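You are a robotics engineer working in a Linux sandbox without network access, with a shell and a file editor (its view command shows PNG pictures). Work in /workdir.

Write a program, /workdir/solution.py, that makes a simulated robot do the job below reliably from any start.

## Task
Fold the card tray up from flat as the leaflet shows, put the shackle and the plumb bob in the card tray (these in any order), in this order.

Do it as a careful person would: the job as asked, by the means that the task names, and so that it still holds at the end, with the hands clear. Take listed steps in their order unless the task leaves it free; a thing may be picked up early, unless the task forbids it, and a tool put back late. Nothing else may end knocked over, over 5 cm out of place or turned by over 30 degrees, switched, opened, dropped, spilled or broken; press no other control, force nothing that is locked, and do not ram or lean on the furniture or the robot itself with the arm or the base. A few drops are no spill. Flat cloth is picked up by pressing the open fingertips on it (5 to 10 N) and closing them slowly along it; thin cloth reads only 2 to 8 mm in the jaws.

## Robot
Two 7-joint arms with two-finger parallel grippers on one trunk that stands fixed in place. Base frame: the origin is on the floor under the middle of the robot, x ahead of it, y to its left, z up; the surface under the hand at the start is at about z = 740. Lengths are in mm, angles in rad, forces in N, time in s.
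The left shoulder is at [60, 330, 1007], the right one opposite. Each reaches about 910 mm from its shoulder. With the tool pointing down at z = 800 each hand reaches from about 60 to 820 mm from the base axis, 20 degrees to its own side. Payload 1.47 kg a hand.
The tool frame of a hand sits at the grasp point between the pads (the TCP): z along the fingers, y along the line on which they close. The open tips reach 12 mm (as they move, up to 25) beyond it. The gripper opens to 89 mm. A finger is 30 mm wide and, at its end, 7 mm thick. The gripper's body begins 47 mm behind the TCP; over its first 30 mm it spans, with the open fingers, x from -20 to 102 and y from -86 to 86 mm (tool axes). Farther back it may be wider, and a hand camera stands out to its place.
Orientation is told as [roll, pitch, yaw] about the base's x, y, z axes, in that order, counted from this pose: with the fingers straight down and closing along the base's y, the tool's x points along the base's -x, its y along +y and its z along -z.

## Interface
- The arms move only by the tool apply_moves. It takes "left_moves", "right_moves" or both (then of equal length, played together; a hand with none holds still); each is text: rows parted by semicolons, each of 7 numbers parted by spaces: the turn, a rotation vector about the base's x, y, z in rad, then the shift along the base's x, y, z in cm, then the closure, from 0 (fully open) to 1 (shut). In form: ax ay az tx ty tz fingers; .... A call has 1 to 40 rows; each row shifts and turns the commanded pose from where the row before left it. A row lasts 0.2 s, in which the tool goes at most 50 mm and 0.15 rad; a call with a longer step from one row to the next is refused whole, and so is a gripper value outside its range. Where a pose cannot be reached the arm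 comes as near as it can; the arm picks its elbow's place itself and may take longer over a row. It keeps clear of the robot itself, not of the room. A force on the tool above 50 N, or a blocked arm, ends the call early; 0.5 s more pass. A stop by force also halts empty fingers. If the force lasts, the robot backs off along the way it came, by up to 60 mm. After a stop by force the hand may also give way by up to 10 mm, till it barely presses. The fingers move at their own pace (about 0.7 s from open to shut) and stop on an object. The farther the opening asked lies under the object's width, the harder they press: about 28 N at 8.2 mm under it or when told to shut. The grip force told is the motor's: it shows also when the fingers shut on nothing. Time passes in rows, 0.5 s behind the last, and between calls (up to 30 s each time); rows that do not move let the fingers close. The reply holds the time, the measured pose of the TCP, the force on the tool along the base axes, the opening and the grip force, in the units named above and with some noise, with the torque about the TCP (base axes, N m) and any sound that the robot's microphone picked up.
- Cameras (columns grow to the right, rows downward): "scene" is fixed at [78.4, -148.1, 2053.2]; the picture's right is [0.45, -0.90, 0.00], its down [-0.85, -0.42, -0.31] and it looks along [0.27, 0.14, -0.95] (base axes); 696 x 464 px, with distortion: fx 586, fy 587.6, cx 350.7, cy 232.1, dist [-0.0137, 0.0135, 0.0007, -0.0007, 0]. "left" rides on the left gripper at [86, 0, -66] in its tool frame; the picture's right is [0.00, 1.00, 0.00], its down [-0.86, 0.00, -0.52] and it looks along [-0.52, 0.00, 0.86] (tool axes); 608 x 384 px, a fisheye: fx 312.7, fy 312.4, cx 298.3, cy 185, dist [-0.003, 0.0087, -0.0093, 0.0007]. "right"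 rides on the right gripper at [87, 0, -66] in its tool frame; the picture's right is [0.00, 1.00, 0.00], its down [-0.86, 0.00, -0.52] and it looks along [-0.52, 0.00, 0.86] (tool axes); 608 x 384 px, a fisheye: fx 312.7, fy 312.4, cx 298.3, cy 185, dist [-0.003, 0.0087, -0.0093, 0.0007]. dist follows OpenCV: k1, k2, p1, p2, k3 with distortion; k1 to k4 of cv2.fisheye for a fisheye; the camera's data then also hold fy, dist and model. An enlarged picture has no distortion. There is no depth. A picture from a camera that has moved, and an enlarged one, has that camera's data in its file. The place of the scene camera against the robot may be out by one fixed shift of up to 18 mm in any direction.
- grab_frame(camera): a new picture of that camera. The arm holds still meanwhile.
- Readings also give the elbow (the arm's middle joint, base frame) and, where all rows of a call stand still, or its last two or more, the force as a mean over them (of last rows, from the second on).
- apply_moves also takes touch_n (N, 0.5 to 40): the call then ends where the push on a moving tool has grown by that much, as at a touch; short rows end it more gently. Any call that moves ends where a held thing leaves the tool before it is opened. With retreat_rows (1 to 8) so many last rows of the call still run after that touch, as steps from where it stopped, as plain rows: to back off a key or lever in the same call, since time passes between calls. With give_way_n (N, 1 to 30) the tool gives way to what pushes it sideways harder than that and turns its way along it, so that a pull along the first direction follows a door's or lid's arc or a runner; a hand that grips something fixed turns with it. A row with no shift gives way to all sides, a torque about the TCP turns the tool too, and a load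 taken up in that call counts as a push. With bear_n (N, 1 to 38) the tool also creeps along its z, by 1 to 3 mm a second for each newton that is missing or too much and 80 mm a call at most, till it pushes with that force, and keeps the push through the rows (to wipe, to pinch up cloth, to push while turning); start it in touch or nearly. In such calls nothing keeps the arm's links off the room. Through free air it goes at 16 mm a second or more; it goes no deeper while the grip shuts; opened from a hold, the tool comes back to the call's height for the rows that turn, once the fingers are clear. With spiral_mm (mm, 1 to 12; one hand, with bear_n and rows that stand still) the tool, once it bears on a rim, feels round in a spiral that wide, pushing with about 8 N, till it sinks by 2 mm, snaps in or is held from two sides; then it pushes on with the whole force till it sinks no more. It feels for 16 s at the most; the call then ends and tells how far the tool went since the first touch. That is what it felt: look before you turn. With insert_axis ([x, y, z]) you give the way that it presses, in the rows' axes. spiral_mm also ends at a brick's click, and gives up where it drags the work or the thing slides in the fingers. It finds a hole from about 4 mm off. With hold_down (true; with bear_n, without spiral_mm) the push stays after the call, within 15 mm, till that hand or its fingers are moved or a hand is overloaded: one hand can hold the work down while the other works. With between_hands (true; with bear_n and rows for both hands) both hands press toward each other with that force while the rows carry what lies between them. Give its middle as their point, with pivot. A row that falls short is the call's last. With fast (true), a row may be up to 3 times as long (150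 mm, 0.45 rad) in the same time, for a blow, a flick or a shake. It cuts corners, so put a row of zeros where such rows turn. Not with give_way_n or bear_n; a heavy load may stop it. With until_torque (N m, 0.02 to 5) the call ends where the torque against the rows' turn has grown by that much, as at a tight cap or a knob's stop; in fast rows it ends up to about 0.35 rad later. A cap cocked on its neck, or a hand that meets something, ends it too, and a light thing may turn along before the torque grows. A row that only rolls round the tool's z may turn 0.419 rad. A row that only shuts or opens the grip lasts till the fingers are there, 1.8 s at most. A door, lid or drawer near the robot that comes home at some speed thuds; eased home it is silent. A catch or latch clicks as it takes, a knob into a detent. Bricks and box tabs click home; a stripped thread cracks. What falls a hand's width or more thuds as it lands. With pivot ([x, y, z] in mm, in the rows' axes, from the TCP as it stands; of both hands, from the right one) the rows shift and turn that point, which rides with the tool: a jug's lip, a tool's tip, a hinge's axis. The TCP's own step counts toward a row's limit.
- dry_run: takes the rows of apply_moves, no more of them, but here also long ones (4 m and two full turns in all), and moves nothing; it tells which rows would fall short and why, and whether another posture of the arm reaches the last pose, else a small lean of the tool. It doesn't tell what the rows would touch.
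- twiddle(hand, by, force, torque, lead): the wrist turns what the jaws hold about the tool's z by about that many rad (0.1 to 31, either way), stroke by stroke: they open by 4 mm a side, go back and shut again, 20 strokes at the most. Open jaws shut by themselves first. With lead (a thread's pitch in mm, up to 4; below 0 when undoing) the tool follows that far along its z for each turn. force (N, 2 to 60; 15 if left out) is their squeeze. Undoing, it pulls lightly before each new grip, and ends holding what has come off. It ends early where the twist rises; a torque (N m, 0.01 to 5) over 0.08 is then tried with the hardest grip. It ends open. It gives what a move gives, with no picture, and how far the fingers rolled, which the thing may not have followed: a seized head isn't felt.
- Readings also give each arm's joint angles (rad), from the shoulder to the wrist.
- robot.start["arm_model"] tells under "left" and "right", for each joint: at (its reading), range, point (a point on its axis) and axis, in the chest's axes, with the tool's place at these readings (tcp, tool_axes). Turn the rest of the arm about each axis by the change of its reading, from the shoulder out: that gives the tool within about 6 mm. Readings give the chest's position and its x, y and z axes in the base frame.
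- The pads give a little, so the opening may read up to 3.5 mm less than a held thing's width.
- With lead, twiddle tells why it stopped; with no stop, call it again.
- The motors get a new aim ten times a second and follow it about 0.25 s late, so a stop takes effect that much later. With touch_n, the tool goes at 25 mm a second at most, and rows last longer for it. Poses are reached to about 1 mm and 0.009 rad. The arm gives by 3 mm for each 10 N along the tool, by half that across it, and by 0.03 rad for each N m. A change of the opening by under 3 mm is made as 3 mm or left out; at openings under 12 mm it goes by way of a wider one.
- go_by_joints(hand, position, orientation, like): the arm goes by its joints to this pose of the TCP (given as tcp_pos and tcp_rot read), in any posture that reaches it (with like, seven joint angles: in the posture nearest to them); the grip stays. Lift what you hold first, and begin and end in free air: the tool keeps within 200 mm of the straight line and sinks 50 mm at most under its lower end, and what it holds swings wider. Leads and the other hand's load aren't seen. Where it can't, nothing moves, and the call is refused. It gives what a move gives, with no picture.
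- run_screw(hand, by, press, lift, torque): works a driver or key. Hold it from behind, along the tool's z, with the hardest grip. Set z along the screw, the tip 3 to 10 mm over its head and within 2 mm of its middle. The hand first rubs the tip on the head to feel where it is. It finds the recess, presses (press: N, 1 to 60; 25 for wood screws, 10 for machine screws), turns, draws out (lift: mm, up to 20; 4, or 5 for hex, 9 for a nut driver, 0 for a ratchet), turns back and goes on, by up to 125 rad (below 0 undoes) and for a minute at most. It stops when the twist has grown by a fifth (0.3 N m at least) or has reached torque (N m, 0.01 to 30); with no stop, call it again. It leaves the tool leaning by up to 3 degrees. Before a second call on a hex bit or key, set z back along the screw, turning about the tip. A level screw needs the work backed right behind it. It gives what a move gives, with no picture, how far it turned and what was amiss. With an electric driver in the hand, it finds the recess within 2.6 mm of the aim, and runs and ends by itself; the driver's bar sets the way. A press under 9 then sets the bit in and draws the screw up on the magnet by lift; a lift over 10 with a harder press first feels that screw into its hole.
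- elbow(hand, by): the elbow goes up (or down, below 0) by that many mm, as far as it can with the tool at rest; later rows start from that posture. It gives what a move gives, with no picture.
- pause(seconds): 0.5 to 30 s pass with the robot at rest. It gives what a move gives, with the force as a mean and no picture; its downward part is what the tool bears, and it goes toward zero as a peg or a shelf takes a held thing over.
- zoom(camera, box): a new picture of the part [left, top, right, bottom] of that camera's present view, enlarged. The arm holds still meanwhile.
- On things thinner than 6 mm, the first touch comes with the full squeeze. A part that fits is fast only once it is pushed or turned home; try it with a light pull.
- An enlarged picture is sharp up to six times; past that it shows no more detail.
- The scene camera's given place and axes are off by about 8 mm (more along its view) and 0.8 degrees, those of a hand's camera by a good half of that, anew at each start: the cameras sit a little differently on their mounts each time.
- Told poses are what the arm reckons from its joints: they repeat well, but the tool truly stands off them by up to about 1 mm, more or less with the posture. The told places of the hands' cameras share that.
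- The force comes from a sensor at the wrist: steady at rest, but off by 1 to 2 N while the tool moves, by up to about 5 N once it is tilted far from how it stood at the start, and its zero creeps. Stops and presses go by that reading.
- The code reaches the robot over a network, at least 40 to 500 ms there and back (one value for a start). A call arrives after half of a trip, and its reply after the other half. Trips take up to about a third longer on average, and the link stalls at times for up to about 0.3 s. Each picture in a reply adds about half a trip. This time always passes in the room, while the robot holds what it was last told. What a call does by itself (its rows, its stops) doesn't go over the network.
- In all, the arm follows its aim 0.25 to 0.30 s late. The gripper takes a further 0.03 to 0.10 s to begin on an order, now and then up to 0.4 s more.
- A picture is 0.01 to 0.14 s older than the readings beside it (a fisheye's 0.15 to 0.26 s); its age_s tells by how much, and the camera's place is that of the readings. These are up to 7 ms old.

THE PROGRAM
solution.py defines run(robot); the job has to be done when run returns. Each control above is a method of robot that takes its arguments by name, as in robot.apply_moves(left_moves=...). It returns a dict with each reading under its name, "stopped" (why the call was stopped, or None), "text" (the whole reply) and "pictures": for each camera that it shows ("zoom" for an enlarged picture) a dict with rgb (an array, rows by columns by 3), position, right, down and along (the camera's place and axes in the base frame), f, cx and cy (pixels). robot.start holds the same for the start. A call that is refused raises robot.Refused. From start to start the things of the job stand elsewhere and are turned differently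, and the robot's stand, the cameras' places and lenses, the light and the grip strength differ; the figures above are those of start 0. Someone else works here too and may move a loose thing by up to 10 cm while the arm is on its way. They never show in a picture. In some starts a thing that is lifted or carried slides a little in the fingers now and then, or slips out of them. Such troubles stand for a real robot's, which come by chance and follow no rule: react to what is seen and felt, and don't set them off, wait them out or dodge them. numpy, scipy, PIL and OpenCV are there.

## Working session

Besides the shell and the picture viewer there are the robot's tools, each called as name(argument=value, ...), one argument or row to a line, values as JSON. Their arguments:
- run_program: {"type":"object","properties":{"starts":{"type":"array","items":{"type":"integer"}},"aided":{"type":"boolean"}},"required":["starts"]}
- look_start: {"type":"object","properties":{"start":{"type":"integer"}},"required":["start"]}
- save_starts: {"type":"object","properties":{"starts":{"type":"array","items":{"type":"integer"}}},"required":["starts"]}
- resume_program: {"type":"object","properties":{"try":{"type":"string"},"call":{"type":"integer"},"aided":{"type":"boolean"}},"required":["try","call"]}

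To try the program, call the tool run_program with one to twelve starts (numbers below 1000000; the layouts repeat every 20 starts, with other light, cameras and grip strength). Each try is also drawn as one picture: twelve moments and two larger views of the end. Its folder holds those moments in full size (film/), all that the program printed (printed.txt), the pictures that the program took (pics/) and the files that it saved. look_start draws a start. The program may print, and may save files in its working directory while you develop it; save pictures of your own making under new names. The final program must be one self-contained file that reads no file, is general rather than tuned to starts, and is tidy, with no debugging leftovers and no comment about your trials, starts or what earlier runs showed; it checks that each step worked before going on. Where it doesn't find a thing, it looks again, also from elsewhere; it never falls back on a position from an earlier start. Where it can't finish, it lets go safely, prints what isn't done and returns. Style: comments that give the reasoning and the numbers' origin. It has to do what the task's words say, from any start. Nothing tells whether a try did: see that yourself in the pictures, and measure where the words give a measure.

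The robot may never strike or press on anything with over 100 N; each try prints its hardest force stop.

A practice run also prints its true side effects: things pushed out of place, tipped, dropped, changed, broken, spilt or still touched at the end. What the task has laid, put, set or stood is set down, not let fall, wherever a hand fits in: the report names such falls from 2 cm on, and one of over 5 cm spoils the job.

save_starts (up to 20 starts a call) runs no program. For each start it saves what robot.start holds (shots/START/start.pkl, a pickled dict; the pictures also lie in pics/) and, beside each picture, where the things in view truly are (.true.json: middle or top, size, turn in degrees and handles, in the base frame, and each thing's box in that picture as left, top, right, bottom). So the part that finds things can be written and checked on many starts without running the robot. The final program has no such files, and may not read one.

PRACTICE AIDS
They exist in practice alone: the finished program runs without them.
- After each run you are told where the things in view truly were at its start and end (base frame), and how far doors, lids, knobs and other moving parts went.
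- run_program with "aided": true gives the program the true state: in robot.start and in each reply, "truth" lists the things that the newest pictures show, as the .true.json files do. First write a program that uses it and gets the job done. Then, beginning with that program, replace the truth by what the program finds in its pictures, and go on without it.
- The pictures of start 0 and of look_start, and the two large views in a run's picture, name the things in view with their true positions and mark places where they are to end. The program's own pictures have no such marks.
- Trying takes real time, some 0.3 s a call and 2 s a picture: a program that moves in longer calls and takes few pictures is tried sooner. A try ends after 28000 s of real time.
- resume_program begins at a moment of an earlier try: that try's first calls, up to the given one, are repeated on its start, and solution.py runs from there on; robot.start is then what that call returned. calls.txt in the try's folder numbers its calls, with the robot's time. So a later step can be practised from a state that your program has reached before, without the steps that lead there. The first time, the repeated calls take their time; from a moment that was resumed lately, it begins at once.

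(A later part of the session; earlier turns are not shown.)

run_program(
  starts=[101,103,107,111,112,116],
  aided=true,
)

```text
start 101: the program ran to its end; ended at 173 s after 96 calls; force stops 0; side effects: none; picture: runs/048_start101/film.png
truly, at the start (base frame, mm): card tray middle [533.0, 151.0, 741.0], turned 149.0 degrees; shackle middle [468.0, -139.0, 759.0], turned 2.0 degrees; card tray inside top [531.0, 148.0, 743.0], turned 149.0 degrees; plumb bob middle [472.0, -248.0, 761.0], turned 82.0 degrees; card tray right back ear middle [398.0, 139.0, 741.0], turned to -0.0 degrees (shut 90.0, open 0.0); card tray right outer wall middle [436.0, 209.0, 741.0], turned to 0.0 degrees (shut 90.0, open 0.0); card tray right wall top middle [413.0, 223.0, 741.0], turned to -0.0 degrees (shut 90.0, open 0.0); card tray right inner wall middle [390.0, 237.0, 741.0], turned to -0.0 degrees (shut 90.0, open 0.0); card tray back wall middle [492.0, 82.0, 741.0], turned to -0.0 degrees (shut 90.0, open 0.0); card tray right front ear middle [480.0, 275.0, 741.0], turned to -0.0 degrees (shut 90.0, open 0.0); card tray front wall middle [574.0, 220.0, 741.0], turned to -0.0 degrees (shut 90.0, open 0.0); card tray left back ear middle [586.0, 27.0, 741.0], turned to 0.0 degrees (shut 90.0, open 0.0); card tray left outer wall middle [630.0, 93.0, 741.0], turned to 0.0 degrees (shut 90.0, open 0.0); goods board middle [470.0, -193.0, 744.0], turned 2.0 degrees; card tray left front ear middle [668.0, 163.0, 741.0], turned to -0.0 degrees (shut 90.0, open 0.0); card tray left wall top middle [653.0, 79.0, 741.0], turned to -0.0 degrees (shut 90.0, open 0.0)
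truly, at the end (base frame, mm): card tray middle [469.0, 122.0, 742.0], turned 145.0 degrees; shackle middle [468.0, -139.0, 759.0], turned 2.0 degrees; card tray inside top [466.0, 119.0, 743.0], turned 145.0 degrees; plumb bob middle [472.0, -248.0, 761.0], turned 82.0 degrees; card tray right front ear middle [424.0, 249.0, 742.0], turned to 0.0 degrees (shut 90.0, open 0.0); card tray right inner wall middle [331.0, 216.0, 742.0], turned to 0.0 degrees (shut 90.0, open 0.0); card tray right wall top middle [354.0, 201.0, 741.0], turned to 0.0 degrees (shut 90.0, open 0.0); card tray right outer wall middle [376.0, 186.0, 742.0], turned to -0.0 degrees (shut 90.0, open 0.0); card tray right back ear middle [334.0, 119.0, 742.0], turned to 0.0 degrees (shut 90.0, open 0.0); card tray front wall middle [514.0, 188.0, 742.0], turned to -0.0 degrees (shut 90.0, open 0.0); card tray back wall middle [423.0, 55.0, 742.0], turned to -0.0 degrees (shut 90.0, open 0.0); card tray left front ear middle [604.0, 125.0, 742.0], turned to 0.0 degrees (shut 90.0, open 0.0); card tray left outer wall middle [561.0, 58.0, 742.0], turned to 0.0 degrees (shut 90.0, open 0.0); card tray left back ear middle [514.0, -5.0, 742.0], turned to 0.0 degrees (shut 90.0, open 0.0); card tray left wall top middle [584.0, 43.0, 741.0], turned to 0.0 degrees (shut 90.0, open 0.0); card tray left inner wall middle [606.0, 27.0, 742.0], turned to 0.0 degrees (shut 90.0, open 0.0)
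truly, parts that move: card tray right back ear turns from 90 (shut) to 0 (open) degrees: -0 at the start, -0 to -0 on the way, 0 at the end; card tray right outer wall turns from 90 (shut) to 0 (open) degrees: 0 at the start, 0 to 0 on the way, -0 at the end; card tray right wall top turns from 90 (shut) to 0 (open) degrees: -0 at the start, -0 to -0 on the way, 0 at the end; card tray right inner wall turns from 90 (shut) to 0 (open) degrees: -0 at the start, -0 to -0 on the way, 0 at the end; card tray back wall turns from 90 (shut) to 0 (open) degrees: -0 at the start, -0 to -0 on the way, -0 at the end; card tray right front ear turns from 90 (shut) to 0 (open) degrees: -0 at the start, -0 to -0 on the way, 0 at the end; card tray front wall turns from 90 (shut) to 0 (open) degrees: -0 at the start, -0 to -0 on the way, -0 at the end; card tray left back ear turns from 90 (shut) to 0 (open) degrees: 0 at the start, 0 to 0 on the way, 0 at the end
Broken off: left hand out of reach, approached as far as the arm can: row 3 (row 3: the arm would meet the other arm; short by 36.0 mm and 0.0 rad)
Broken off: left hand out of reach, approached as far as the arm can: row 2 (row 2: the arm would meet the other arm; short by 27.0 mm and 0.0 rad)
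Not done: the tray is not folded, the shackle is not in it, the plumb bob is not in it (stopped in row 6 (right hand): the arm was blocked (hand on the other arm); the commanded pose is now the measured one).

start 103: the program ran to its end; ended at 808 s after 457 calls; force stops 0; side effects: none; picture: runs/048_start103/film.png
truly, at the start (base frame, mm): card tray middle [572.0, 41.0, 741.0], turned -109.0 degrees; shackle middle [612.0, -278.0, 759.0], turned 88.0 degrees; card tray inside top [576.0, 40.0, 743.0], turned -109.0 degrees; plumb bob middle [721.0, -282.0, 761.0], turned 168.0 degrees; card tray left inner wall middle [627.0, 198.0, 741.0], turned to -0.0 degrees (shut 90.0, open 0.0); card tray left wall top middle [618.0, 173.0, 741.0], turned to -0.0 degrees (shut 90.0, open 0.0); card tray left front ear middle [534.0, 171.0, 741.0], turned to -0.0 degrees (shut 90.0, open 0.0); card tray left outer wall middle [609.0, 147.0, 741.0], turned to 0.0 degrees (shut 90.0, open 0.0); leaflet middle [803.0, 148.0, 873.0], turned -79.0 degrees; card tray left back ear middle [683.0, 118.0, 741.0], turned to 0.0 degrees (shut 90.0, open 0.0); card tray front wall middle [496.0, 68.0, 741.0], turned to -0.0 degrees (shut 90.0, open 0.0); card tray right inner wall middle [516.0, -116.0, 741.0], turned to -0.0 degrees (shut 90.0, open 0.0); card tray back wall middle [648.0, 14.0, 741.0], turned to -0.0 degrees (shut 90.0, open 0.0); card tray right wall top middle [525.0, -91.0, 741.0], turned to -0.0 degrees (shut 90.0, open 0.0); card tray right front ear middle [461.0, -36.0, 741.0], turned to -0.0 degrees (shut 90.0, open 0.0); card tray right outer wall middle [534.0, -65.0, 741.0], turned to 0.0 degrees (shut 90.0, open 0.0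)
truly, at the end (base frame, mm): card tray middle [472.0, 139.0, 741.0], turned 94.0 degrees; shackle middle [474.0, 165.0, 752.0], turned 94.0 degrees; card tray inside top [468.0, 139.0, 743.0], turned 94.0 degrees; plumb bob middle [721.0, -282.0, 761.0], turned 168.0 degrees; card tray left wall top middle [478.0, 54.0, 789.0], turned to 92.4 degrees (shut 90.0, open 0.0); card tray left front ear middle [510.0, 56.0, 764.0], turned to 89.5 degrees (shut 90.0, open 0.0); card tray left outer wall middle [478.0, 51.0, 766.0], turned to 89.4 degrees (shut 90.0, open 0.0); card tray left inner wall middle [478.0, 58.0, 766.0], turned to 86.7 degrees (shut 90.0, open 0.0); card tray left back ear middle [446.0, 52.0, 764.0], turned to 89.5 degrees (shut 90.0, open 0.0); card tray front wall middle [529.0, 143.0, 766.0], turned to 89.4 degrees (shut 90.0, open 0.0); card tray back wall middle [416.0, 135.0, 766.0], turned to 89.4 degrees (shut 90.0, open 0.0); card tray right wall top middle [467.0, 224.0, 789.0], turned to 90.7 degrees (shut 90.0, open 0.0); card tray right inner wall middle [467.0, 220.0, 766.0], turned to 88.5 degrees (shut 90.0, open 0.0); card tray right front ear middle [499.0, 226.0, 764.0], turned to 89.5 degrees (shut 90.0, open 0.0); card tray right outer wall middle [466.0, 227.0, 766.0], turned to 89.4 degrees (shut 90.0, open 0.0); card tray right back ear middle [434.0, 222.0, 764.0], turned to 89.5 degrees (shut 90.0, open 0.0)
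truly, parts that move: card tray left inner wall turns from 90 (shut) to 0 (open) degrees: -0 at the start, -0 to 109.8 on the way, 86.7 at the end; card tray left wall top turns from 90 (shut) to 0 (open) degrees: -0 at the start, -0 to 99.2 on the way, 92.4 at the end; card tray left front ear turns from 90 (shut) to 0 (open) degrees: -0 at the start, -76.7 to 156.6 on the way, 89.5 at the end; card tray left outer wall turns from 90 (shut) to 0 (open) degrees: 0 at the start, 0 to 91.1 on the way, 89.4 at the end; card tray left back ear turns from 90 (shut) to 0 (open) degrees: 0 at the start, -76.8 to 157.9 on the way, 89.5 at the end; card tray front wall turns from 90 (shut) to 0 (open) degrees: -0 at the start, -0 to 160 on the way, 89.4 at the end; card tray right inner wall turns from 90 (shut) to 0 (open) degrees: -0 at the start, -0 to 109.7 on the way, 88.5 at the end; card tray back wall turns from 90 (shut) to 0 (open) degrees: -0 at the start, -0 to 160.1 on the way, 89.4 at the end
Not done: the shackle is not in it, the plumb bob is not in it (the tray is not in sight).

start 107: the program ran to its end; ended at 150 s after 100 calls; force stops 0; side effects: none; picture: runs/048_start107/film.png
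truly, at the start (base frame, mm): card tray middle [437.0, 122.0, 741.0], turned 173.0 degrees; shackle middle [511.0, -230.0, 759.0], turned -51.0 degrees; card tray inside top [436.0, 118.0, 743.0], turned 173.0 degrees; plumb bob middle [427.0, -299.0, 761.0], turned 29.0 degrees; goods board middle [469.0, -264.0, 744.0], turned -51.0 degrees; card tray right outer wall middle [325.0, 136.0, 741.0], turned to -0.0 degrees (shut 90.0, open 0.0); card tray right back ear middle [318.0, 57.0, 741.0], turned to -0.0 degrees (shut 90.0, open 0.0); card tray back wall middle [426.0, 42.0, 741.0], turned to -0.0 degrees (shut 90.0, open 0.0); card tray right wall top middle [298.0, 140.0, 741.0], turned to -0.0 degrees (shut 90.0, open 0.0); card tray right inner wall middle [271.0, 143.0, 741.0], turned to -0.0 degrees (shut 90.0, open 0.0); card tray right front ear middle [338.0, 214.0, 741.0], turned to -0.0 degrees (shut 90.0, open 0.0); card tray front wall middle [447.0, 202.0, 741.0], turned to -0.0 degrees (shut 90.0, open 0.0); card tray left outer wall middle [548.0, 108.0, 741.0], turned to 0.0 degrees (shut 90.0, open 0.0); card tray left back ear middle [535.0, 29.0, 741.0], turned to 0.0 degrees (shut 90.0, open 0.0); card tray left front ear middle [555.0, 187.0, 741.0], turned to -0.0 degrees (shut 90.0, open 0.0); card tray left wall top middle [575.0, 104.0, 741.0], turned to -0.0 degrees (shut 90.0, open 0.0)
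truly, at the end (base frame, mm): card tray middle [440.0, 147.0, 742.0], turned -87.0 degrees; shackle middle [511.0, -230.0, 759.0], turned -51.0 degrees; card tray inside top [444.0, 147.0, 743.0], turned -87.0 degrees; plumb bob middle [427.0, -299.0, 761.0], turned 29.0 degrees; card tray right outer wall middle [445.0, 35.0, 742.0], turned to 0.0 degrees (shut 90.0, open 0.0); card tray right wall top middle [447.0, 7.0, 742.0], turned to -0.0 degrees (shut 90.0, open 0.0); card tray right back ear middle [524.0, 42.0, 742.0], turned to 0.0 degrees (shut 90.0, open 0.0); card tray right inner wall middle [448.0, -20.0, 742.0], turned to 0.0 degrees (shut 90.0, open 0.0); card tray right front ear middle [366.0, 34.0, 742.0], turned to 0.0 degrees (shut 90.0, open 0.0); card tray back wall middle [520.0, 151.0, 742.0], turned to -0.0 degrees (shut 90.0, open 0.0); card tray front wall middle [359.0, 143.0, 742.0], turned to 0.0 degrees (shut 90.0, open 0.0); card tray left inner wall middle [431.0, 313.0, 742.0], turned to 0.0 degrees (shut 90.0, open 0.0); card tray left wall top middle [432.0, 287.0, 741.0], turned to -0.0 degrees (shut 90.0, open 0.0); card tray left front ear middle [355.0, 252.0, 742.0], turned to 0.0 degrees (shut 90.0, open 0.0); card tray left outer wall middle [434.0, 259.0, 742.0], turned to -0.0 degrees (shut 90.0, open 0.0); card tray left back ear middle [513.0, 260.0, 742.0], turned to 0.0 degrees (shut 90.0, open 0.0)
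truly, parts that move: card tray right outer wall turns from 90 (shut) to 0 (open) degrees: -0 at the start, -0 to -0 on the way, 0 at the end; card tray right back ear turns from 90 (shut) to 0 (open) degrees: -0 at the start, -0 to -0 on the way, 0 at the end; card tray back wall turns from 90 (shut) to 0 (open) degrees: -0 at the start, -0 to -0 on the way, -0 at the end; card tray right wall top turns from 90 (shut) to 0 (open) degrees: -0 at the start, -0 to -0 on the way, -0 at the end; card tray right inner wall turns from 90 (shut) to 0 (open) degrees: -0 at the start, -0 to -0 on the way, 0 at the end; card tray right front ear turns from 90 (shut) to 0 (open) degrees: -0 at the start, -0 to -0 on the way, 0 at the end; card tray front wall turns from 90 (shut) to 0 (open) degrees: -0 at the start, -0 to -0 on the way, 0 at the end; card tray left outer wall turns from 90 (shut) to 0 (open) degrees: 0 at the start, 0 to 0 on the way, -0 at the end
Not done: the tray is not folded, the shackle is not in it, the plumb bob is not in it (the tray is not in sight).

start 111: the program ran to its end; ended at 689 s after 357 calls; force stops 4, the hardest at 59 N; side effects: none; picture: runs/048_start111/film.png
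truly, at the start (base frame, mm): card tray middle [330.0, 248.0, 741.0], turned -115.0 degrees; shackle middle [445.0, -152.0, 759.0], turned -43.0 degrees; card tray inside top [333.0, 246.0, 743.0], turned -115.0 degrees; plumb bob middle [371.0, -232.0, 761.0], turned 37.0 degrees; card tray back wall middle [403.0, 213.0, 741.0], turned to -0.0 degrees (shut 90.0, open 0.0); leaflet middle [637.0, 274.0, 873.0], turned -103.0 degrees; card tray left back ear middle [448.0, 313.0, 741.0], turned to 0.0 degrees (shut 90.0, open 0.0); goods board middle [409.0, -192.0, 744.0], turned -43.0 degrees; card tray right back ear middle [355.0, 115.0, 741.0], turned to -0.0 degrees (shut 90.0, open 0.0); card tray left outer wall middle [377.0, 349.0, 741.0], turned to 0.0 degrees (shut 90.0, open 0.0); card tray right outer wall middle [282.0, 146.0, 741.0], turned to 0.0 degrees (shut 90.0, open 0.0); card tray left wall top middle [389.0, 374.0, 741.0], turned to -0.0 degrees (shut 90.0, open 0.0); card tray front wall middle [256.0, 282.0, 741.0], turned to -0.0 degrees (shut 90.0, open 0.0); card tray right wall top middle [270.0, 121.0, 741.0], turned to -0.0 degrees (shut 90.0, open 0.0); card tray left inner wall middle [400.0, 399.0, 741.0], turned to -0.0 degrees (shut 90.0, open 0.0); card tray left front ear middle [304.0, 380.0, 741.0], turned to -0.0 degrees (shut 90.0, open 0.0)
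truly, at the end (base frame, mm): card tray middle [311.0, 240.0, 741.0], turned -94.0 degrees; shackle middle [445.0, -152.0, 759.0], turned -43.0 degrees; card tray inside top [315.0, 240.0, 743.0], turned -94.0 degrees; plumb bob middle [371.0, -232.0, 761.0], turned 37.0 degrees; card tray right inner wall middle [303.0, 137.0, 806.0], turned to 26.8 degrees (shut 90.0, open 0.0); card tray right wall top middle [302.0, 123.0, 783.0], turned to 45.5 degrees (shut 90.0, open 0.0); card tray right back ear middle [337.0, 152.0, 765.0], turned to 88.4 degrees (shut 90.0, open 0.0); card tray right outer wall middle [303.0, 137.0, 761.0], turned to 52.5 degrees (shut 90.0, open 0.0); card tray right front ear middle [271.0, 157.0, 766.0], turned to 88.3 degrees (shut 90.0, open 0.0); card tray back wall middle [368.0, 235.0, 766.0], turned to 88.4 degrees (shut 90.0, open 0.0); card tray front wall middle [253.0, 244.0, 766.0], turned to 86.8 degrees (shut 90.0, open 0.0); card tray left inner wall middle [324.0, 406.0, 742.0], turned to -0.0 degrees (shut 90.0, open 0.0); card tray left wall top middle [322.0, 379.0, 742.0], turned to -0.0 degrees (shut 90.0, open 0.0); card tray left back ear middle [392.0, 337.0, 764.0], turned to -42.4 degrees (shut 90.0, open 0.0); card tray left outer wall middle [320.0, 352.0, 742.0], turned to 0.4 degrees (shut 90.0, open 0.0); card tray left front ear middle [245.0, 348.0, 763.0], turned to -42.7 degrees (shut 90.0, open 0.0)
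truly, parts that move: card tray back wall turns from 90 (shut) to 0 (open) degrees: -0 at the start, -0 to 159.7 on the way, 88.4 at the end; card tray left back ear turns from 90 (shut) to 0 (open) degrees: 0 at the start, -75.4 to 0.1 on the way, -42.4 at the end; card tray right back ear turns from 90 (shut) to 0 (open) degrees: -0 at the start, -75.4 to 158.9 on the way, 88.4 at the end; card tray left outer wall turns from 90 (shut) to 0 (open) degrees: 0 at the start, 0 to 2.3 on the way, 0.4 at the end; card tray right outer wall turns from 90 (shut) to 0 (open) degrees: 0 at the start, -0.1 to 91.3 on the way, 52.5 at the end; card tray left wall top turns from 90 (shut) to 0 (open) degrees: -0 at the start, -0 to -0 on the way, -0 at the end; card tray front wall turns from 90 (shut) to 0 (open) degrees: -0 at the start, -0 to 159.8 on the way, 86.8 at the end; card tray right wall top turns from 90 (shut) to 0 (open) degrees: -0 at the start, -0 to 84 on the way, 45.5 at the end
Broken off: stopped in row 7 (right hand): the force on the tool passed its limit at 55 N (the readings are from after the stop); the commanded pose is now the measured one
Broken off: stopped in row 8 (right hand): the force on the tool passed its limit at 58 N (the readings are from after the stop); the commanded pose is now the measured one
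Broken off: stopped in row 8 (right hand): the force on the tool passed its limit at 59 N (the readings are from after the stop); the commanded pose is now the measured one
Broken off: stopped in row 8 (right hand): the force on the tool passed its limit at 58 N (the readings are from after the stop); the commanded pose is now the measured one
Not done: the tray is not folded, the shackle is not in it, the plumb bob is not in it (the tabs do not click into their slots).

start 112: the program ran to its end; ended at 1014 s after 513 calls; force stops 0; side effects: none; picture: runs/048_start112/film.png
truly, at the start (base frame, mm): card tray middle [402.0, 146.0, 741.0], turned -49.0 degrees; shackle middle [398.0, -118.0, 759.0], turned 21.0 degrees; card tray inside top [405.0, 149.0, 743.0], turned -49.0 degrees; plumb bob middle [438.0, -219.0, 761.0], turned 101.0 degrees; card tray back wall middle [463.0, 199.0, 741.0], turned to -0.0 degrees (shut 90.0, open 0.0); card tray left back ear middle [390.0, 281.0, 741.0], turned to 0.0 degrees (shut 90.0, open 0.0); card tray left outer wall middle [328.0, 231.0, 741.0], turned to 0.0 degrees (shut 90.0, open 0.0); leaflet middle [663.0, 239.0, 873.0], turned -78.0 degrees; card tray front wall middle [341.0, 94.0, 741.0], turned to -0.0 degrees (shut 90.0, open 0.0); card tray right back ear middle [533.0, 115.0, 741.0], turned to -0.0 degrees (shut 90.0, open 0.0); card tray right outer wall middle [475.0, 61.0, 741.0], turned to 0.0 degrees (shut 90.0, open 0.0); goods board middle [418.0, -168.0, 744.0], turned 21.0 degrees; card tray left wall top middle [310.0, 252.0, 741.0], turned to -0.0 degrees (shut 90.0, open 0.0); card tray right wall top middle [493.0, 40.0, 741.0], turned to -0.0 degrees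 (shut 90.0, open 0.0); card tray left front ear middle [270.0, 177.0, 741.0], turned to -0.0 degrees (shut 90.0, open 0.0); card tray left inner wall middle [293.0, 272.0, 741.0], turned to -0.0 degrees (shut 90.0, open 0.0)
truly, at the end (base frame, mm): card tray middle [395.0, 197.0, 741.0], turned 90.0 degrees; shackle middle [396.0, 170.0, 752.0], turned -89.0 degrees; card tray inside top [391.0, 197.0, 743.0], turned 90.0 degrees; plumb bob middle [395.0, 235.0, 755.0], turned -1.0 degrees; card tray left wall top middle [394.0, 112.0, 789.0], turned to 92.4 degrees (shut 90.0, open 0.0); card tray left front ear middle [426.0, 111.0, 764.0], turned to 89.5 degrees (shut 90.0, open 0.0); card tray left outer wall middle [394.0, 108.0, 766.0], turned to 89.4 degrees (shut 90.0, open 0.0); card tray left inner wall middle [394.0, 115.0, 766.0], turned to 86.7 degrees (shut 90.0, open 0.0); card tray left back ear middle [362.0, 112.0, 764.0], turned to 89.5 degrees (shut 90.0, open 0.0); card tray front wall middle [451.0, 196.0, 766.0], turned to 89.4 degrees (shut 90.0, open 0.0); card tray back wall middle [338.0, 197.0, 766.0], turned to 89.4 degrees (shut 90.0, open 0.0); card tray right wall top middle [395.0, 282.0, 789.0], turned to 90.9 degrees (shut 90.0, open 0.0); card tray right inner wall middle [395.0, 278.0, 766.0], turned to 88.2 degrees (shut 90.0, open 0.0); card tray right front ear middle [427.0, 282.0, 764.0], turned to 89.5 degrees (shut 90.0, open 0.0); card tray right outer wall middle [395.0, 285.0, 766.0], turned to 89.4 degrees (shut 90.0, open 0.0); card tray right back ear middle [363.0, 282.0, 764.0], turned to 89.5 degrees (shut 90.0, open 0.0)
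truly, parts that move: card tray back wall turns from 90 (shut) to 0 (open) degrees: -0 at the start, -0 to 159.9 on the way, 89.4 at the end; card tray left back ear turns from 90 (shut) to 0 (open) degrees: 0 at the start, -76.1 to 155.8 on the way, 89.5 at the end; card tray left outer wall turns from 90 (shut) to 0 (open) degrees: 0 at the start, -0.1 to 90.9 on the way, 89.4 at the end; card tray front wall turns from 90 (shut) to 0 (open) degrees: -0 at the start, -0 to 160.2 on the way, 89.4 at the end; card tray right back ear turns from 90 (shut) to 0 (open) degrees: -0 at the start, -76.1 to 157.8 on the way, 89.5 at the end; card tray right outer wall turns from 90 (shut) to 0 (open) degrees: 0 at the start, -0.1 to 91.3 on the way, 89.4 at the end; card tray left wall top turns from 90 (shut) to 0 (open) degrees: -0 at the start, -0 to 98.4 on the way, 92.4 at the end; card tray right wall top turns from 90 (shut) to 0 (open) degrees: -0 at the start, -0 to 99 on the way, 90.9 at the end
Not done: the plumb bob is not in it (the tray is not in sight).

start 116: the program ran to its end; ended at 515 s after 269 calls; force stops 0; side effects: none; picture: runs/048_start116/film.png
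truly, at the start (base frame, mm): card tray middle [415.0, 184.0, 741.0], turned 40.0 degrees; shackle middle [430.0, -184.0, 759.0], turned -155.0 degrees; card tray inside top [413.0, 188.0, 743.0], turned 40.0 degrees; plumb bob middle [384.0, -85.0, 761.0], turned -75.0 degrees; goods board middle [407.0, -135.0, 744.0], turned -155.0 degrees; card tray back wall middle [363.0, 246.0, 741.0], turned to -0.0 degrees (shut 90.0, open 0.0); card tray right back ear middle [448.0, 316.0, 741.0], turned to -0.0 degrees (shut 90.0, open 0.0); card tray right outer wall middle [501.0, 257.0, 741.0], turned to 0.0 degrees (shut 90.0, open 0.0); card tray left front ear middle [383.0, 53.0, 741.0], turned to -0.0 degrees (shut 90.0, open 0.0); card tray left back ear middle [281.0, 174.0, 741.0], turned to 0.0 degrees (shut 90.0, open 0.0); card tray right wall top middle [522.0, 275.0, 741.0], turned to -0.0 degrees (shut 90.0, open 0.0); card tray front wall middle [467.0, 123.0, 741.0], turned to -0.0 degrees (shut 90.0, open 0.0); card tray left outer wall middle [329.0, 112.0, 741.0], turned to 0.0 degrees (shut 90.0, open 0.0); card tray right inner wall middle [543.0, 292.0, 741.0], turned to -0.0 degrees (shut 90.0, open 0.0); card tray right front ear middle [550.0, 195.0, 741.0], turned to -0.0 degrees (shut 90.0, open 0.0); card tray left wall top middle [309.0, 94.0, 741.0], turned to -0.0 degrees (shut 90.0, open 0.0)
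truly, at the end (base frame, mm): card tray middle [357.0, 221.0, 741.0], turned 90.0 degrees; shackle middle [430.0, -184.0, 759.0], turned -155.0 degrees; card tray inside top [353.0, 221.0, 743.0], turned 90.0 degrees; plumb bob middle [384.0, -85.0, 761.0], turned -75.0 degrees; card tray left front ear middle [390.0, 135.0, 765.0], turned to 88.1 degrees (shut 90.0, open 0.0); card tray left back ear middle [325.0, 134.0, 765.0], turned to 87.3 degrees (shut 90.0, open 0.0); card tray left outer wall middle [357.0, 108.0, 741.0], turned to -0.0 degrees (shut 90.0, open 0.0); card tray front wall middle [414.0, 221.0, 766.0], turned to 88.0 degrees (shut 90.0, open 0.0); card tray left wall top middle [358.0, 81.0, 742.0], turned to 0.1 degrees (shut 90.0, open 0.0); card tray left inner wall middle [358.0, 54.0, 742.0], turned to 0.0 degrees (shut 90.0, open 0.0); card tray back wall middle [299.0, 220.0, 766.0], turned to 88.5 degrees (shut 90.0, open 0.0); card tray right inner wall middle [355.0, 387.0, 742.0], turned to 0.0 degrees (shut 90.0, open 0.0); card tray right front ear middle [430.0, 324.0, 764.0], turned to -42.9 degrees (shut 90.0, open 0.0); card tray right wall top middle [356.0, 360.0, 742.0], turned to -0.0 degrees (shut 90.0, open 0.0); card tray right back ear middle [282.0, 323.0, 764.0], turned to -43.6 degrees (shut 90.0, open 0.0); card tray right outer wall middle [356.0, 333.0, 742.0], turned to 0.0 degrees (shut 90.0, open 0.0)
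truly, parts that move: card tray back wall turns from 90 (shut) to 0 (open) degrees: -0 at the start, -0 to 160.1 on the way, 88.5 at the end; card tray right back ear turns from 90 (shut) to 0 (open) degrees: -0 at the start, -76.9 to 0.1 on the way, -43.6 at the end; card tray right outer wall turns from 90 (shut) to 0 (open) degrees: 0 at the start, 0 to 2.6 on the way, 0 at the end; card tray left front ear turns from 90 (shut) to 0 (open) degrees: -0 at the start, -75.7 to 158.3 on the way, 88.1 at the end; card tray left back ear turns from 90 (shut) to 0 (open) degrees: 0 at the start, -76.9 to 156.9 on the way, 87.3 at the end; card tray right wall top turns from 90 (shut) to 0 (open) degrees: -0 at the start, -0 to -0 on the way, -0 at the end; card tray front wall turns from 90 (shut) to 0 (open) degrees: -0 at the start, -0 to 159.8 on the way, 88 at the end; card tray left outer wall turns from 90 (shut) to 0 (open) degrees: 0 at the start, 0 to 2.6 on the way, -0 at the end
Not done: the tray is not folded, the shackle is not in it, the plumb bob is not in it (the tray is not in sight).
```

```bash
cd /workdir; ls; ls runs | tail -20; wc -l src/*.py; cat src/f_job.py
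```

```text
__pycache__
dev
mk
mkd
mont
pics
runs
shots
solution.py
src
start0
v
045_start5
045_start7
046_start11
046_start3
047_start100
047_start101
047_start102
047_start104
047_start106
047_start107
047_start108
047_start111
047_start112
047_start116
048_start101
048_start103
048_start107
048_start111
048_start112
048_start116
  282 src/a_core.py
  353 src/b_see.py
  113 src/c_plan.py
  289 src/d_fold.py
   83 src/e_load.py
  247 src/f_job.py
 1367 total
# ---------------------------------------------------------------------------------------------
# The job

# Views of the whole table: the camera's x, y and height, and the hand's lean. They keep the
# fingers above the leaflet, which is 270 mm tall, and fill in what the fingers hide in each other.
OVERVIEW = ((520, -160, 430, -35), (540, -160, 410, -19), (480, 0, 390, -10), (540, 150, 410, -19), (520, 150, 430, -35))
WIDER_OVERVIEW = ((500, 230, 410, -19), (500, 0, 430, -42), (560, -300, 410, -19))
SEEN = 0.42                       # a thing in view matches by 0.6 or more, anything else by about 0.3


class Job:
    """Does the steps in order, and looks after each whether it worked."""

    def __init__(self, robot):
        self.robot, self.arms, self.eyes = robot, Arms(robot), Eyes()
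        self.folder, self.loader = Folder(self.arms), Loader(self.arms)
        self.table = self.shape = None
        self.views = []           # the newest pictures of the tray
        self.folded = False
        self.missing = KINDS

    @property
    def tray(self):
        return Frame(*self.shape[:3], TABLE_Z)

    def grab(self):
        return self.robot.grab_frame(camera='right')['pictures']['right']

    def picture(self, x, y, height, lean=0., yaw=END_YAW):
        """A picture with the camera at that height over (x, y)."""
        self.arms.fly('right', np.r_[(x, y, TABLE_Z + height) - tool_axes(yaw, lean) @ CAMERA, yaw, lean, 0, OPEN])
        return self.grab()

    def picture_of(self, spot):
        """The camera is tilted by 31 degrees; a lean of 19 puts the spot well above the fingers in
        the picture. Far spots are seen aslant, which keeps the hand off the leaflet."""
        x = min(spot[0] + 10, 560)
        return self.picture(x, spot[1], 320, -19 - np.degrees(np.arctan2(spot[0] + 10 - x, 320)))

    def pictures_of_tray(self):
        """One from above for the tray's place, and one from aslant for the angles of its panels."""
        return [self.picture_of(self.shape), self.picture(*self.shape[:2] + (120, -100), 260)]

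    def survey(self):
        """Finds everything, and how the camera sits on its mount."""
        self.arms.fly('left', np.r_[360., 420, TABLE_Z + 310, LEFT_YAW, 0, 0, 0])
        self.folder.park_left(Frame(400, 200, 0, TABLE_Z))
        pictures = []
        for views in (OVERVIEW, WIDER_OVERVIEW):
            pictures += [self.picture(*view) for view in views]
            self.shape = self.eyes.find_blank(pictures)
            if self.shape is not None and self.eyes.find_board(pictures, self.shape):
                break
        else:
            raise Failed('the flat blank or the board is not in sight')
        above = np.clip(self.shape[:2], (400, -100), (470, 140))      # in easy reach and clear of the left arm
        around = [self.picture(*above - spin((CAMERA[0], 0), yaw), 346, 0, yaw) for yaw in (-30, -105, -180, -255)]
        self.views = self.pictures_of_tray()
        self.shape = self.eyes.calibrate(around + self.views, self.shape)
        self.table = self.eyes.find_table(pictures + around)
        self.look()

    def face_tray(self):
        """Names the tray's sides and ends by where they are now."""
        if abs(wrap(self.shape[2])) > 90:
            self.shape = self.shape[TURNED_ROUND]
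        self.shape[2] = wrap(self.shape[2], 180)

    def look(self, **creases):
        """Measures the tray anew. If it isn't where it was left, the search widens."""
        for views in ((), OVERVIEW[1:4], WIDER_OVERVIEW, ()):
            self.face_tray()
            self.views = self.pictures_of_tray()
            shape, match = self.eyes.measure_tray(self.views, self.shape, **creases)
            if match > 0.68 and np.abs(shape - self.shape)[:2].max() < 40:
                self.shape = shape
                return
            pictures = self.views[:1] + [self.picture(*view) for view in views]
            found = [self.eyes.measure_tray([picture], self.eyes.find_tray(picture, self.shape)) for picture in pictures]
            self.shape = max(found, key=lambda result: result[1])[0]
        raise Failed('the tray is not in sight')

    def let_go(self):
        """Sets down what is held, and lifts both hands clear."""
        if self.arms.carrying:
            self.loader.lower(self.arms.aim['right'][2] - TABLE_Z - finger_reach(0))
            self.loader.release()
        self.arms.rise(HANDS, TABLE_Z + HIGH)

    def attempt(self, act, *arguments):
        """A move that goes wrong is broken off; the next look tells what it has left."""
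        try:
            act(*arguments)
        except Failed as error:
            print('Broken off:', error)
            self.let_go()
            self.folder.park_left(self.tray)

    def repeat(self, trouble, act, done, **creases):
        """Does a step, again and harder if need be, till the pictures show that it is done."""
        for harder in range(4):
            self.place_tray()
            self.attempt(act, harder)
            self.look(**creases)
            if done():
                return
        raise Failed(trouble)

    def place_tray(self):
        """Brings the tray to where there is room for the next steps, unless it is there."""
        def bring(tries):
            if self.shape[WALLS[FAR]] > 60:
                self.folder.shift(self.tray, goal)
                self.shape[:3] = goal
            else:
                self.shape[:3] = self.folder.slide(self.tray, self.table, goal, tries)

        room = self.table.room_for_ends if self.shape[WALLS[NEAR]] > 60 else self.table.room_for_walls
        goal = self.table.best_place(room, self.table.room_for_ends)
        for tries in itertools.count():
            if (np.abs(self.shape[:3] - goal) < (30, 40, 6)).all() and room(self.shape[:3]) > min(room(goal) - 8, 2):
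                return
            if tries == 7:
                raise Failed('the tray could not be brought to a free place')
            self.attempt(bring, tries)
            self.look()

    def fold(self):
        def turn_round(_):
            goal = self.table.best_place(self.table.room_for_ends)
            self.folder.turn_round(self.tray, goal)
            self.shape[:3] = goal + (0, 0, 180)

        # A crease that took stands at about 20 degrees, a raised wall at 95.
        self.repeat('the near wall takes no crease', lambda harder: self.folder.crease_near_wall(self.tray, harder),
                    lambda: self.shape[WALLS[NEAR]] > 10, walls=[NEAR])
        self.repeat('the far wall takes no crease', lambda _: self.folder.crease_far_wall(self.tray),
                    lambda: self.shape[WALLS[FAR]] > 8, walls=WALLS)
        for side in WALLS:
            self.repeat('a long wall does not stand', lambda _: self.folder.raise_wall(self.tray, side),
                        lambda: self.shape[WALLS[side]] > 85, walls=[side])
        self.fold_end()
        self.repeat('the tray could not be turned round', turn_round, lambda: self.shape[FLAPS[LEFT][0]] > 80)
        self.fold_end()
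        self.folded = True

    def fold_end(self):
        """Folds the right end: the ears in, then the end wall up, over them and into its slots."""
        def open_ears():
            return [side for side in WALLS if self.shape[EARS[side, RIGHT]] < 78]

        def turn_ears(harder):
            folder.pin_for_end(self.tray)
            for side in open_ears():
                folder.turn_ear_in(self.tray, side, 160 + 3 * harder)
            folder.let_go(self.tray)

        def raise_flap(harder):
            folder.pin_for_end(self.tray)
            folder.raise_flap(self.tray, harder)
            folder.let_go(self.tray)

        def close_flap(_):
            folder.pin_for_end(self.tray)
            if self.shape[FLAPS[RIGHT]].sum() > 235:      # of 270: it is wedged short of the slots
                folder.straddle(self.tray)
            else:
                folder.crease_ridge(self.tray)
                folder.roll_over(self.tray)
            folder.latch(self.tray)
            if self.arms.clicks > clicks:
                folder.square_ridge(self.tray)
            folder.let_go(self.tray)

        folder, clicks, outer = self.folder, self.arms.clicks, FLAPS[RIGHT][0]
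        self.repeat('an ear does not stay in', turn_ears, lambda: not open_ears(), ears=WALLS)
        self.shape[list(WALLS.values())] = 89.    # the ears have drawn the walls upright
        self.repeat('an end flap does not rise', raise_flap, lambda: self.shape[outer] > 33, flap=True)
        self.repeat('the tabs do not click into their slots', close_flap,
                    lambda: self.arms.clicks > clicks and self.shape[outer] > 80, flap=True)
        self.shape[FLAPS[RIGHT]] = FLAP_STAGES[-1]

    def load(self):
        def put_in(kind, half):
            at = self.pick_up(kind)
            held = self.loader.bring(kind, at, self.tray, half)
            # It may have slid in the fingers, and then it would come down on a wall.
            seen, match = self.eyes.find_thing(self.grab(), kind, held.xy, 20, held.z)
            slid = spin(seen.xy - held.xy, -held.yaw)[0] if match > SEEN else 0.
            self.loader.lower(CARRY - CARD, spin((-np.clip(slid, -30, 30), 0), held.yaw))
            self.loader.release()

        inside = {}
        for turn in range(9):
            self.missing = [kind for kind in KINDS if kind not in inside]
            if not self.missing:
                return
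            # In turns, because one thing may be in the way of the other.
            self.attempt(put_in, self.missing[turn % len(self.missing)], -np.sign(sum(inside.values())))
            self.look()
            inside = self.contents()
        raise Failed('a thing could not be put in')

    def contents(self):
        """The things that lie in the tray, each with its place along it."""
        inside = {}
        for kind in KINDS:
            at, match = self.eyes.find_thing(self.views[0], kind, self.tray.xy, 70, TABLE_Z + CARD)
            place = spin(at.xy - self.tray.xy, -self.tray.yaw)
            if match > SEEN and (np.abs(place) < (45, 70)).all():
                inside[kind] = place[1]
        return inside

    def lying(self, picture, kind, spot, radius):
        """The frame of a thing that lies on the board or on the table, or None."""
        at, match = self.eyes.find_thing(picture, kind, spot, radius, TABLE_Z + BOARD_THICK)
        if self.table.off_board(np.r_[at.xy, 0], [(0, 0)]) > 0:
            at, match = self.eyes.find_thing(picture, kind, at.xy, 20, TABLE_Z)
        return at if match > SEEN else None

    def pick_up(self, kind):
        """Finds a thing, from the board to the tray, and grips it once it lies still under the hand."""
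        board = self.table.board.xy
        for spot in (board, (board + self.tray.xy) / 2, board + (90, -90), board - (70, 90), self.tray.xy):
            at = self.lying(self.picture_of(spot), kind, spot, 170)
            for _ in range(3):
                if at is None:
                    break
                self.loader.hover(kind, at)
                before, at = at, self.lying(self.grab(), kind, at.xy, 110)
                if at and np.linalg.norm(at.xy - before.xy) < 15 and abs(wrap(at.yaw - before.yaw)) < 15:
                    self.loader.take(kind, at)
                    return at
        raise Failed('the %s is not in sight' % kind.name)


def run(robot):
    job = Job(robot)
    try:
        job.survey()
        job.fold()
        job.load()
    except (Failed, robot.Refused) as error:
        left = ['the tray is not folded'] * (not job.folded) + ['the %s is not in it' % kind.name for kind in job.missing]
        print('Not done: %s (%s).' % (', '.join(left), error))
        with contextlib.suppress(Failed, robot.Refused):
            job.let_go()
```

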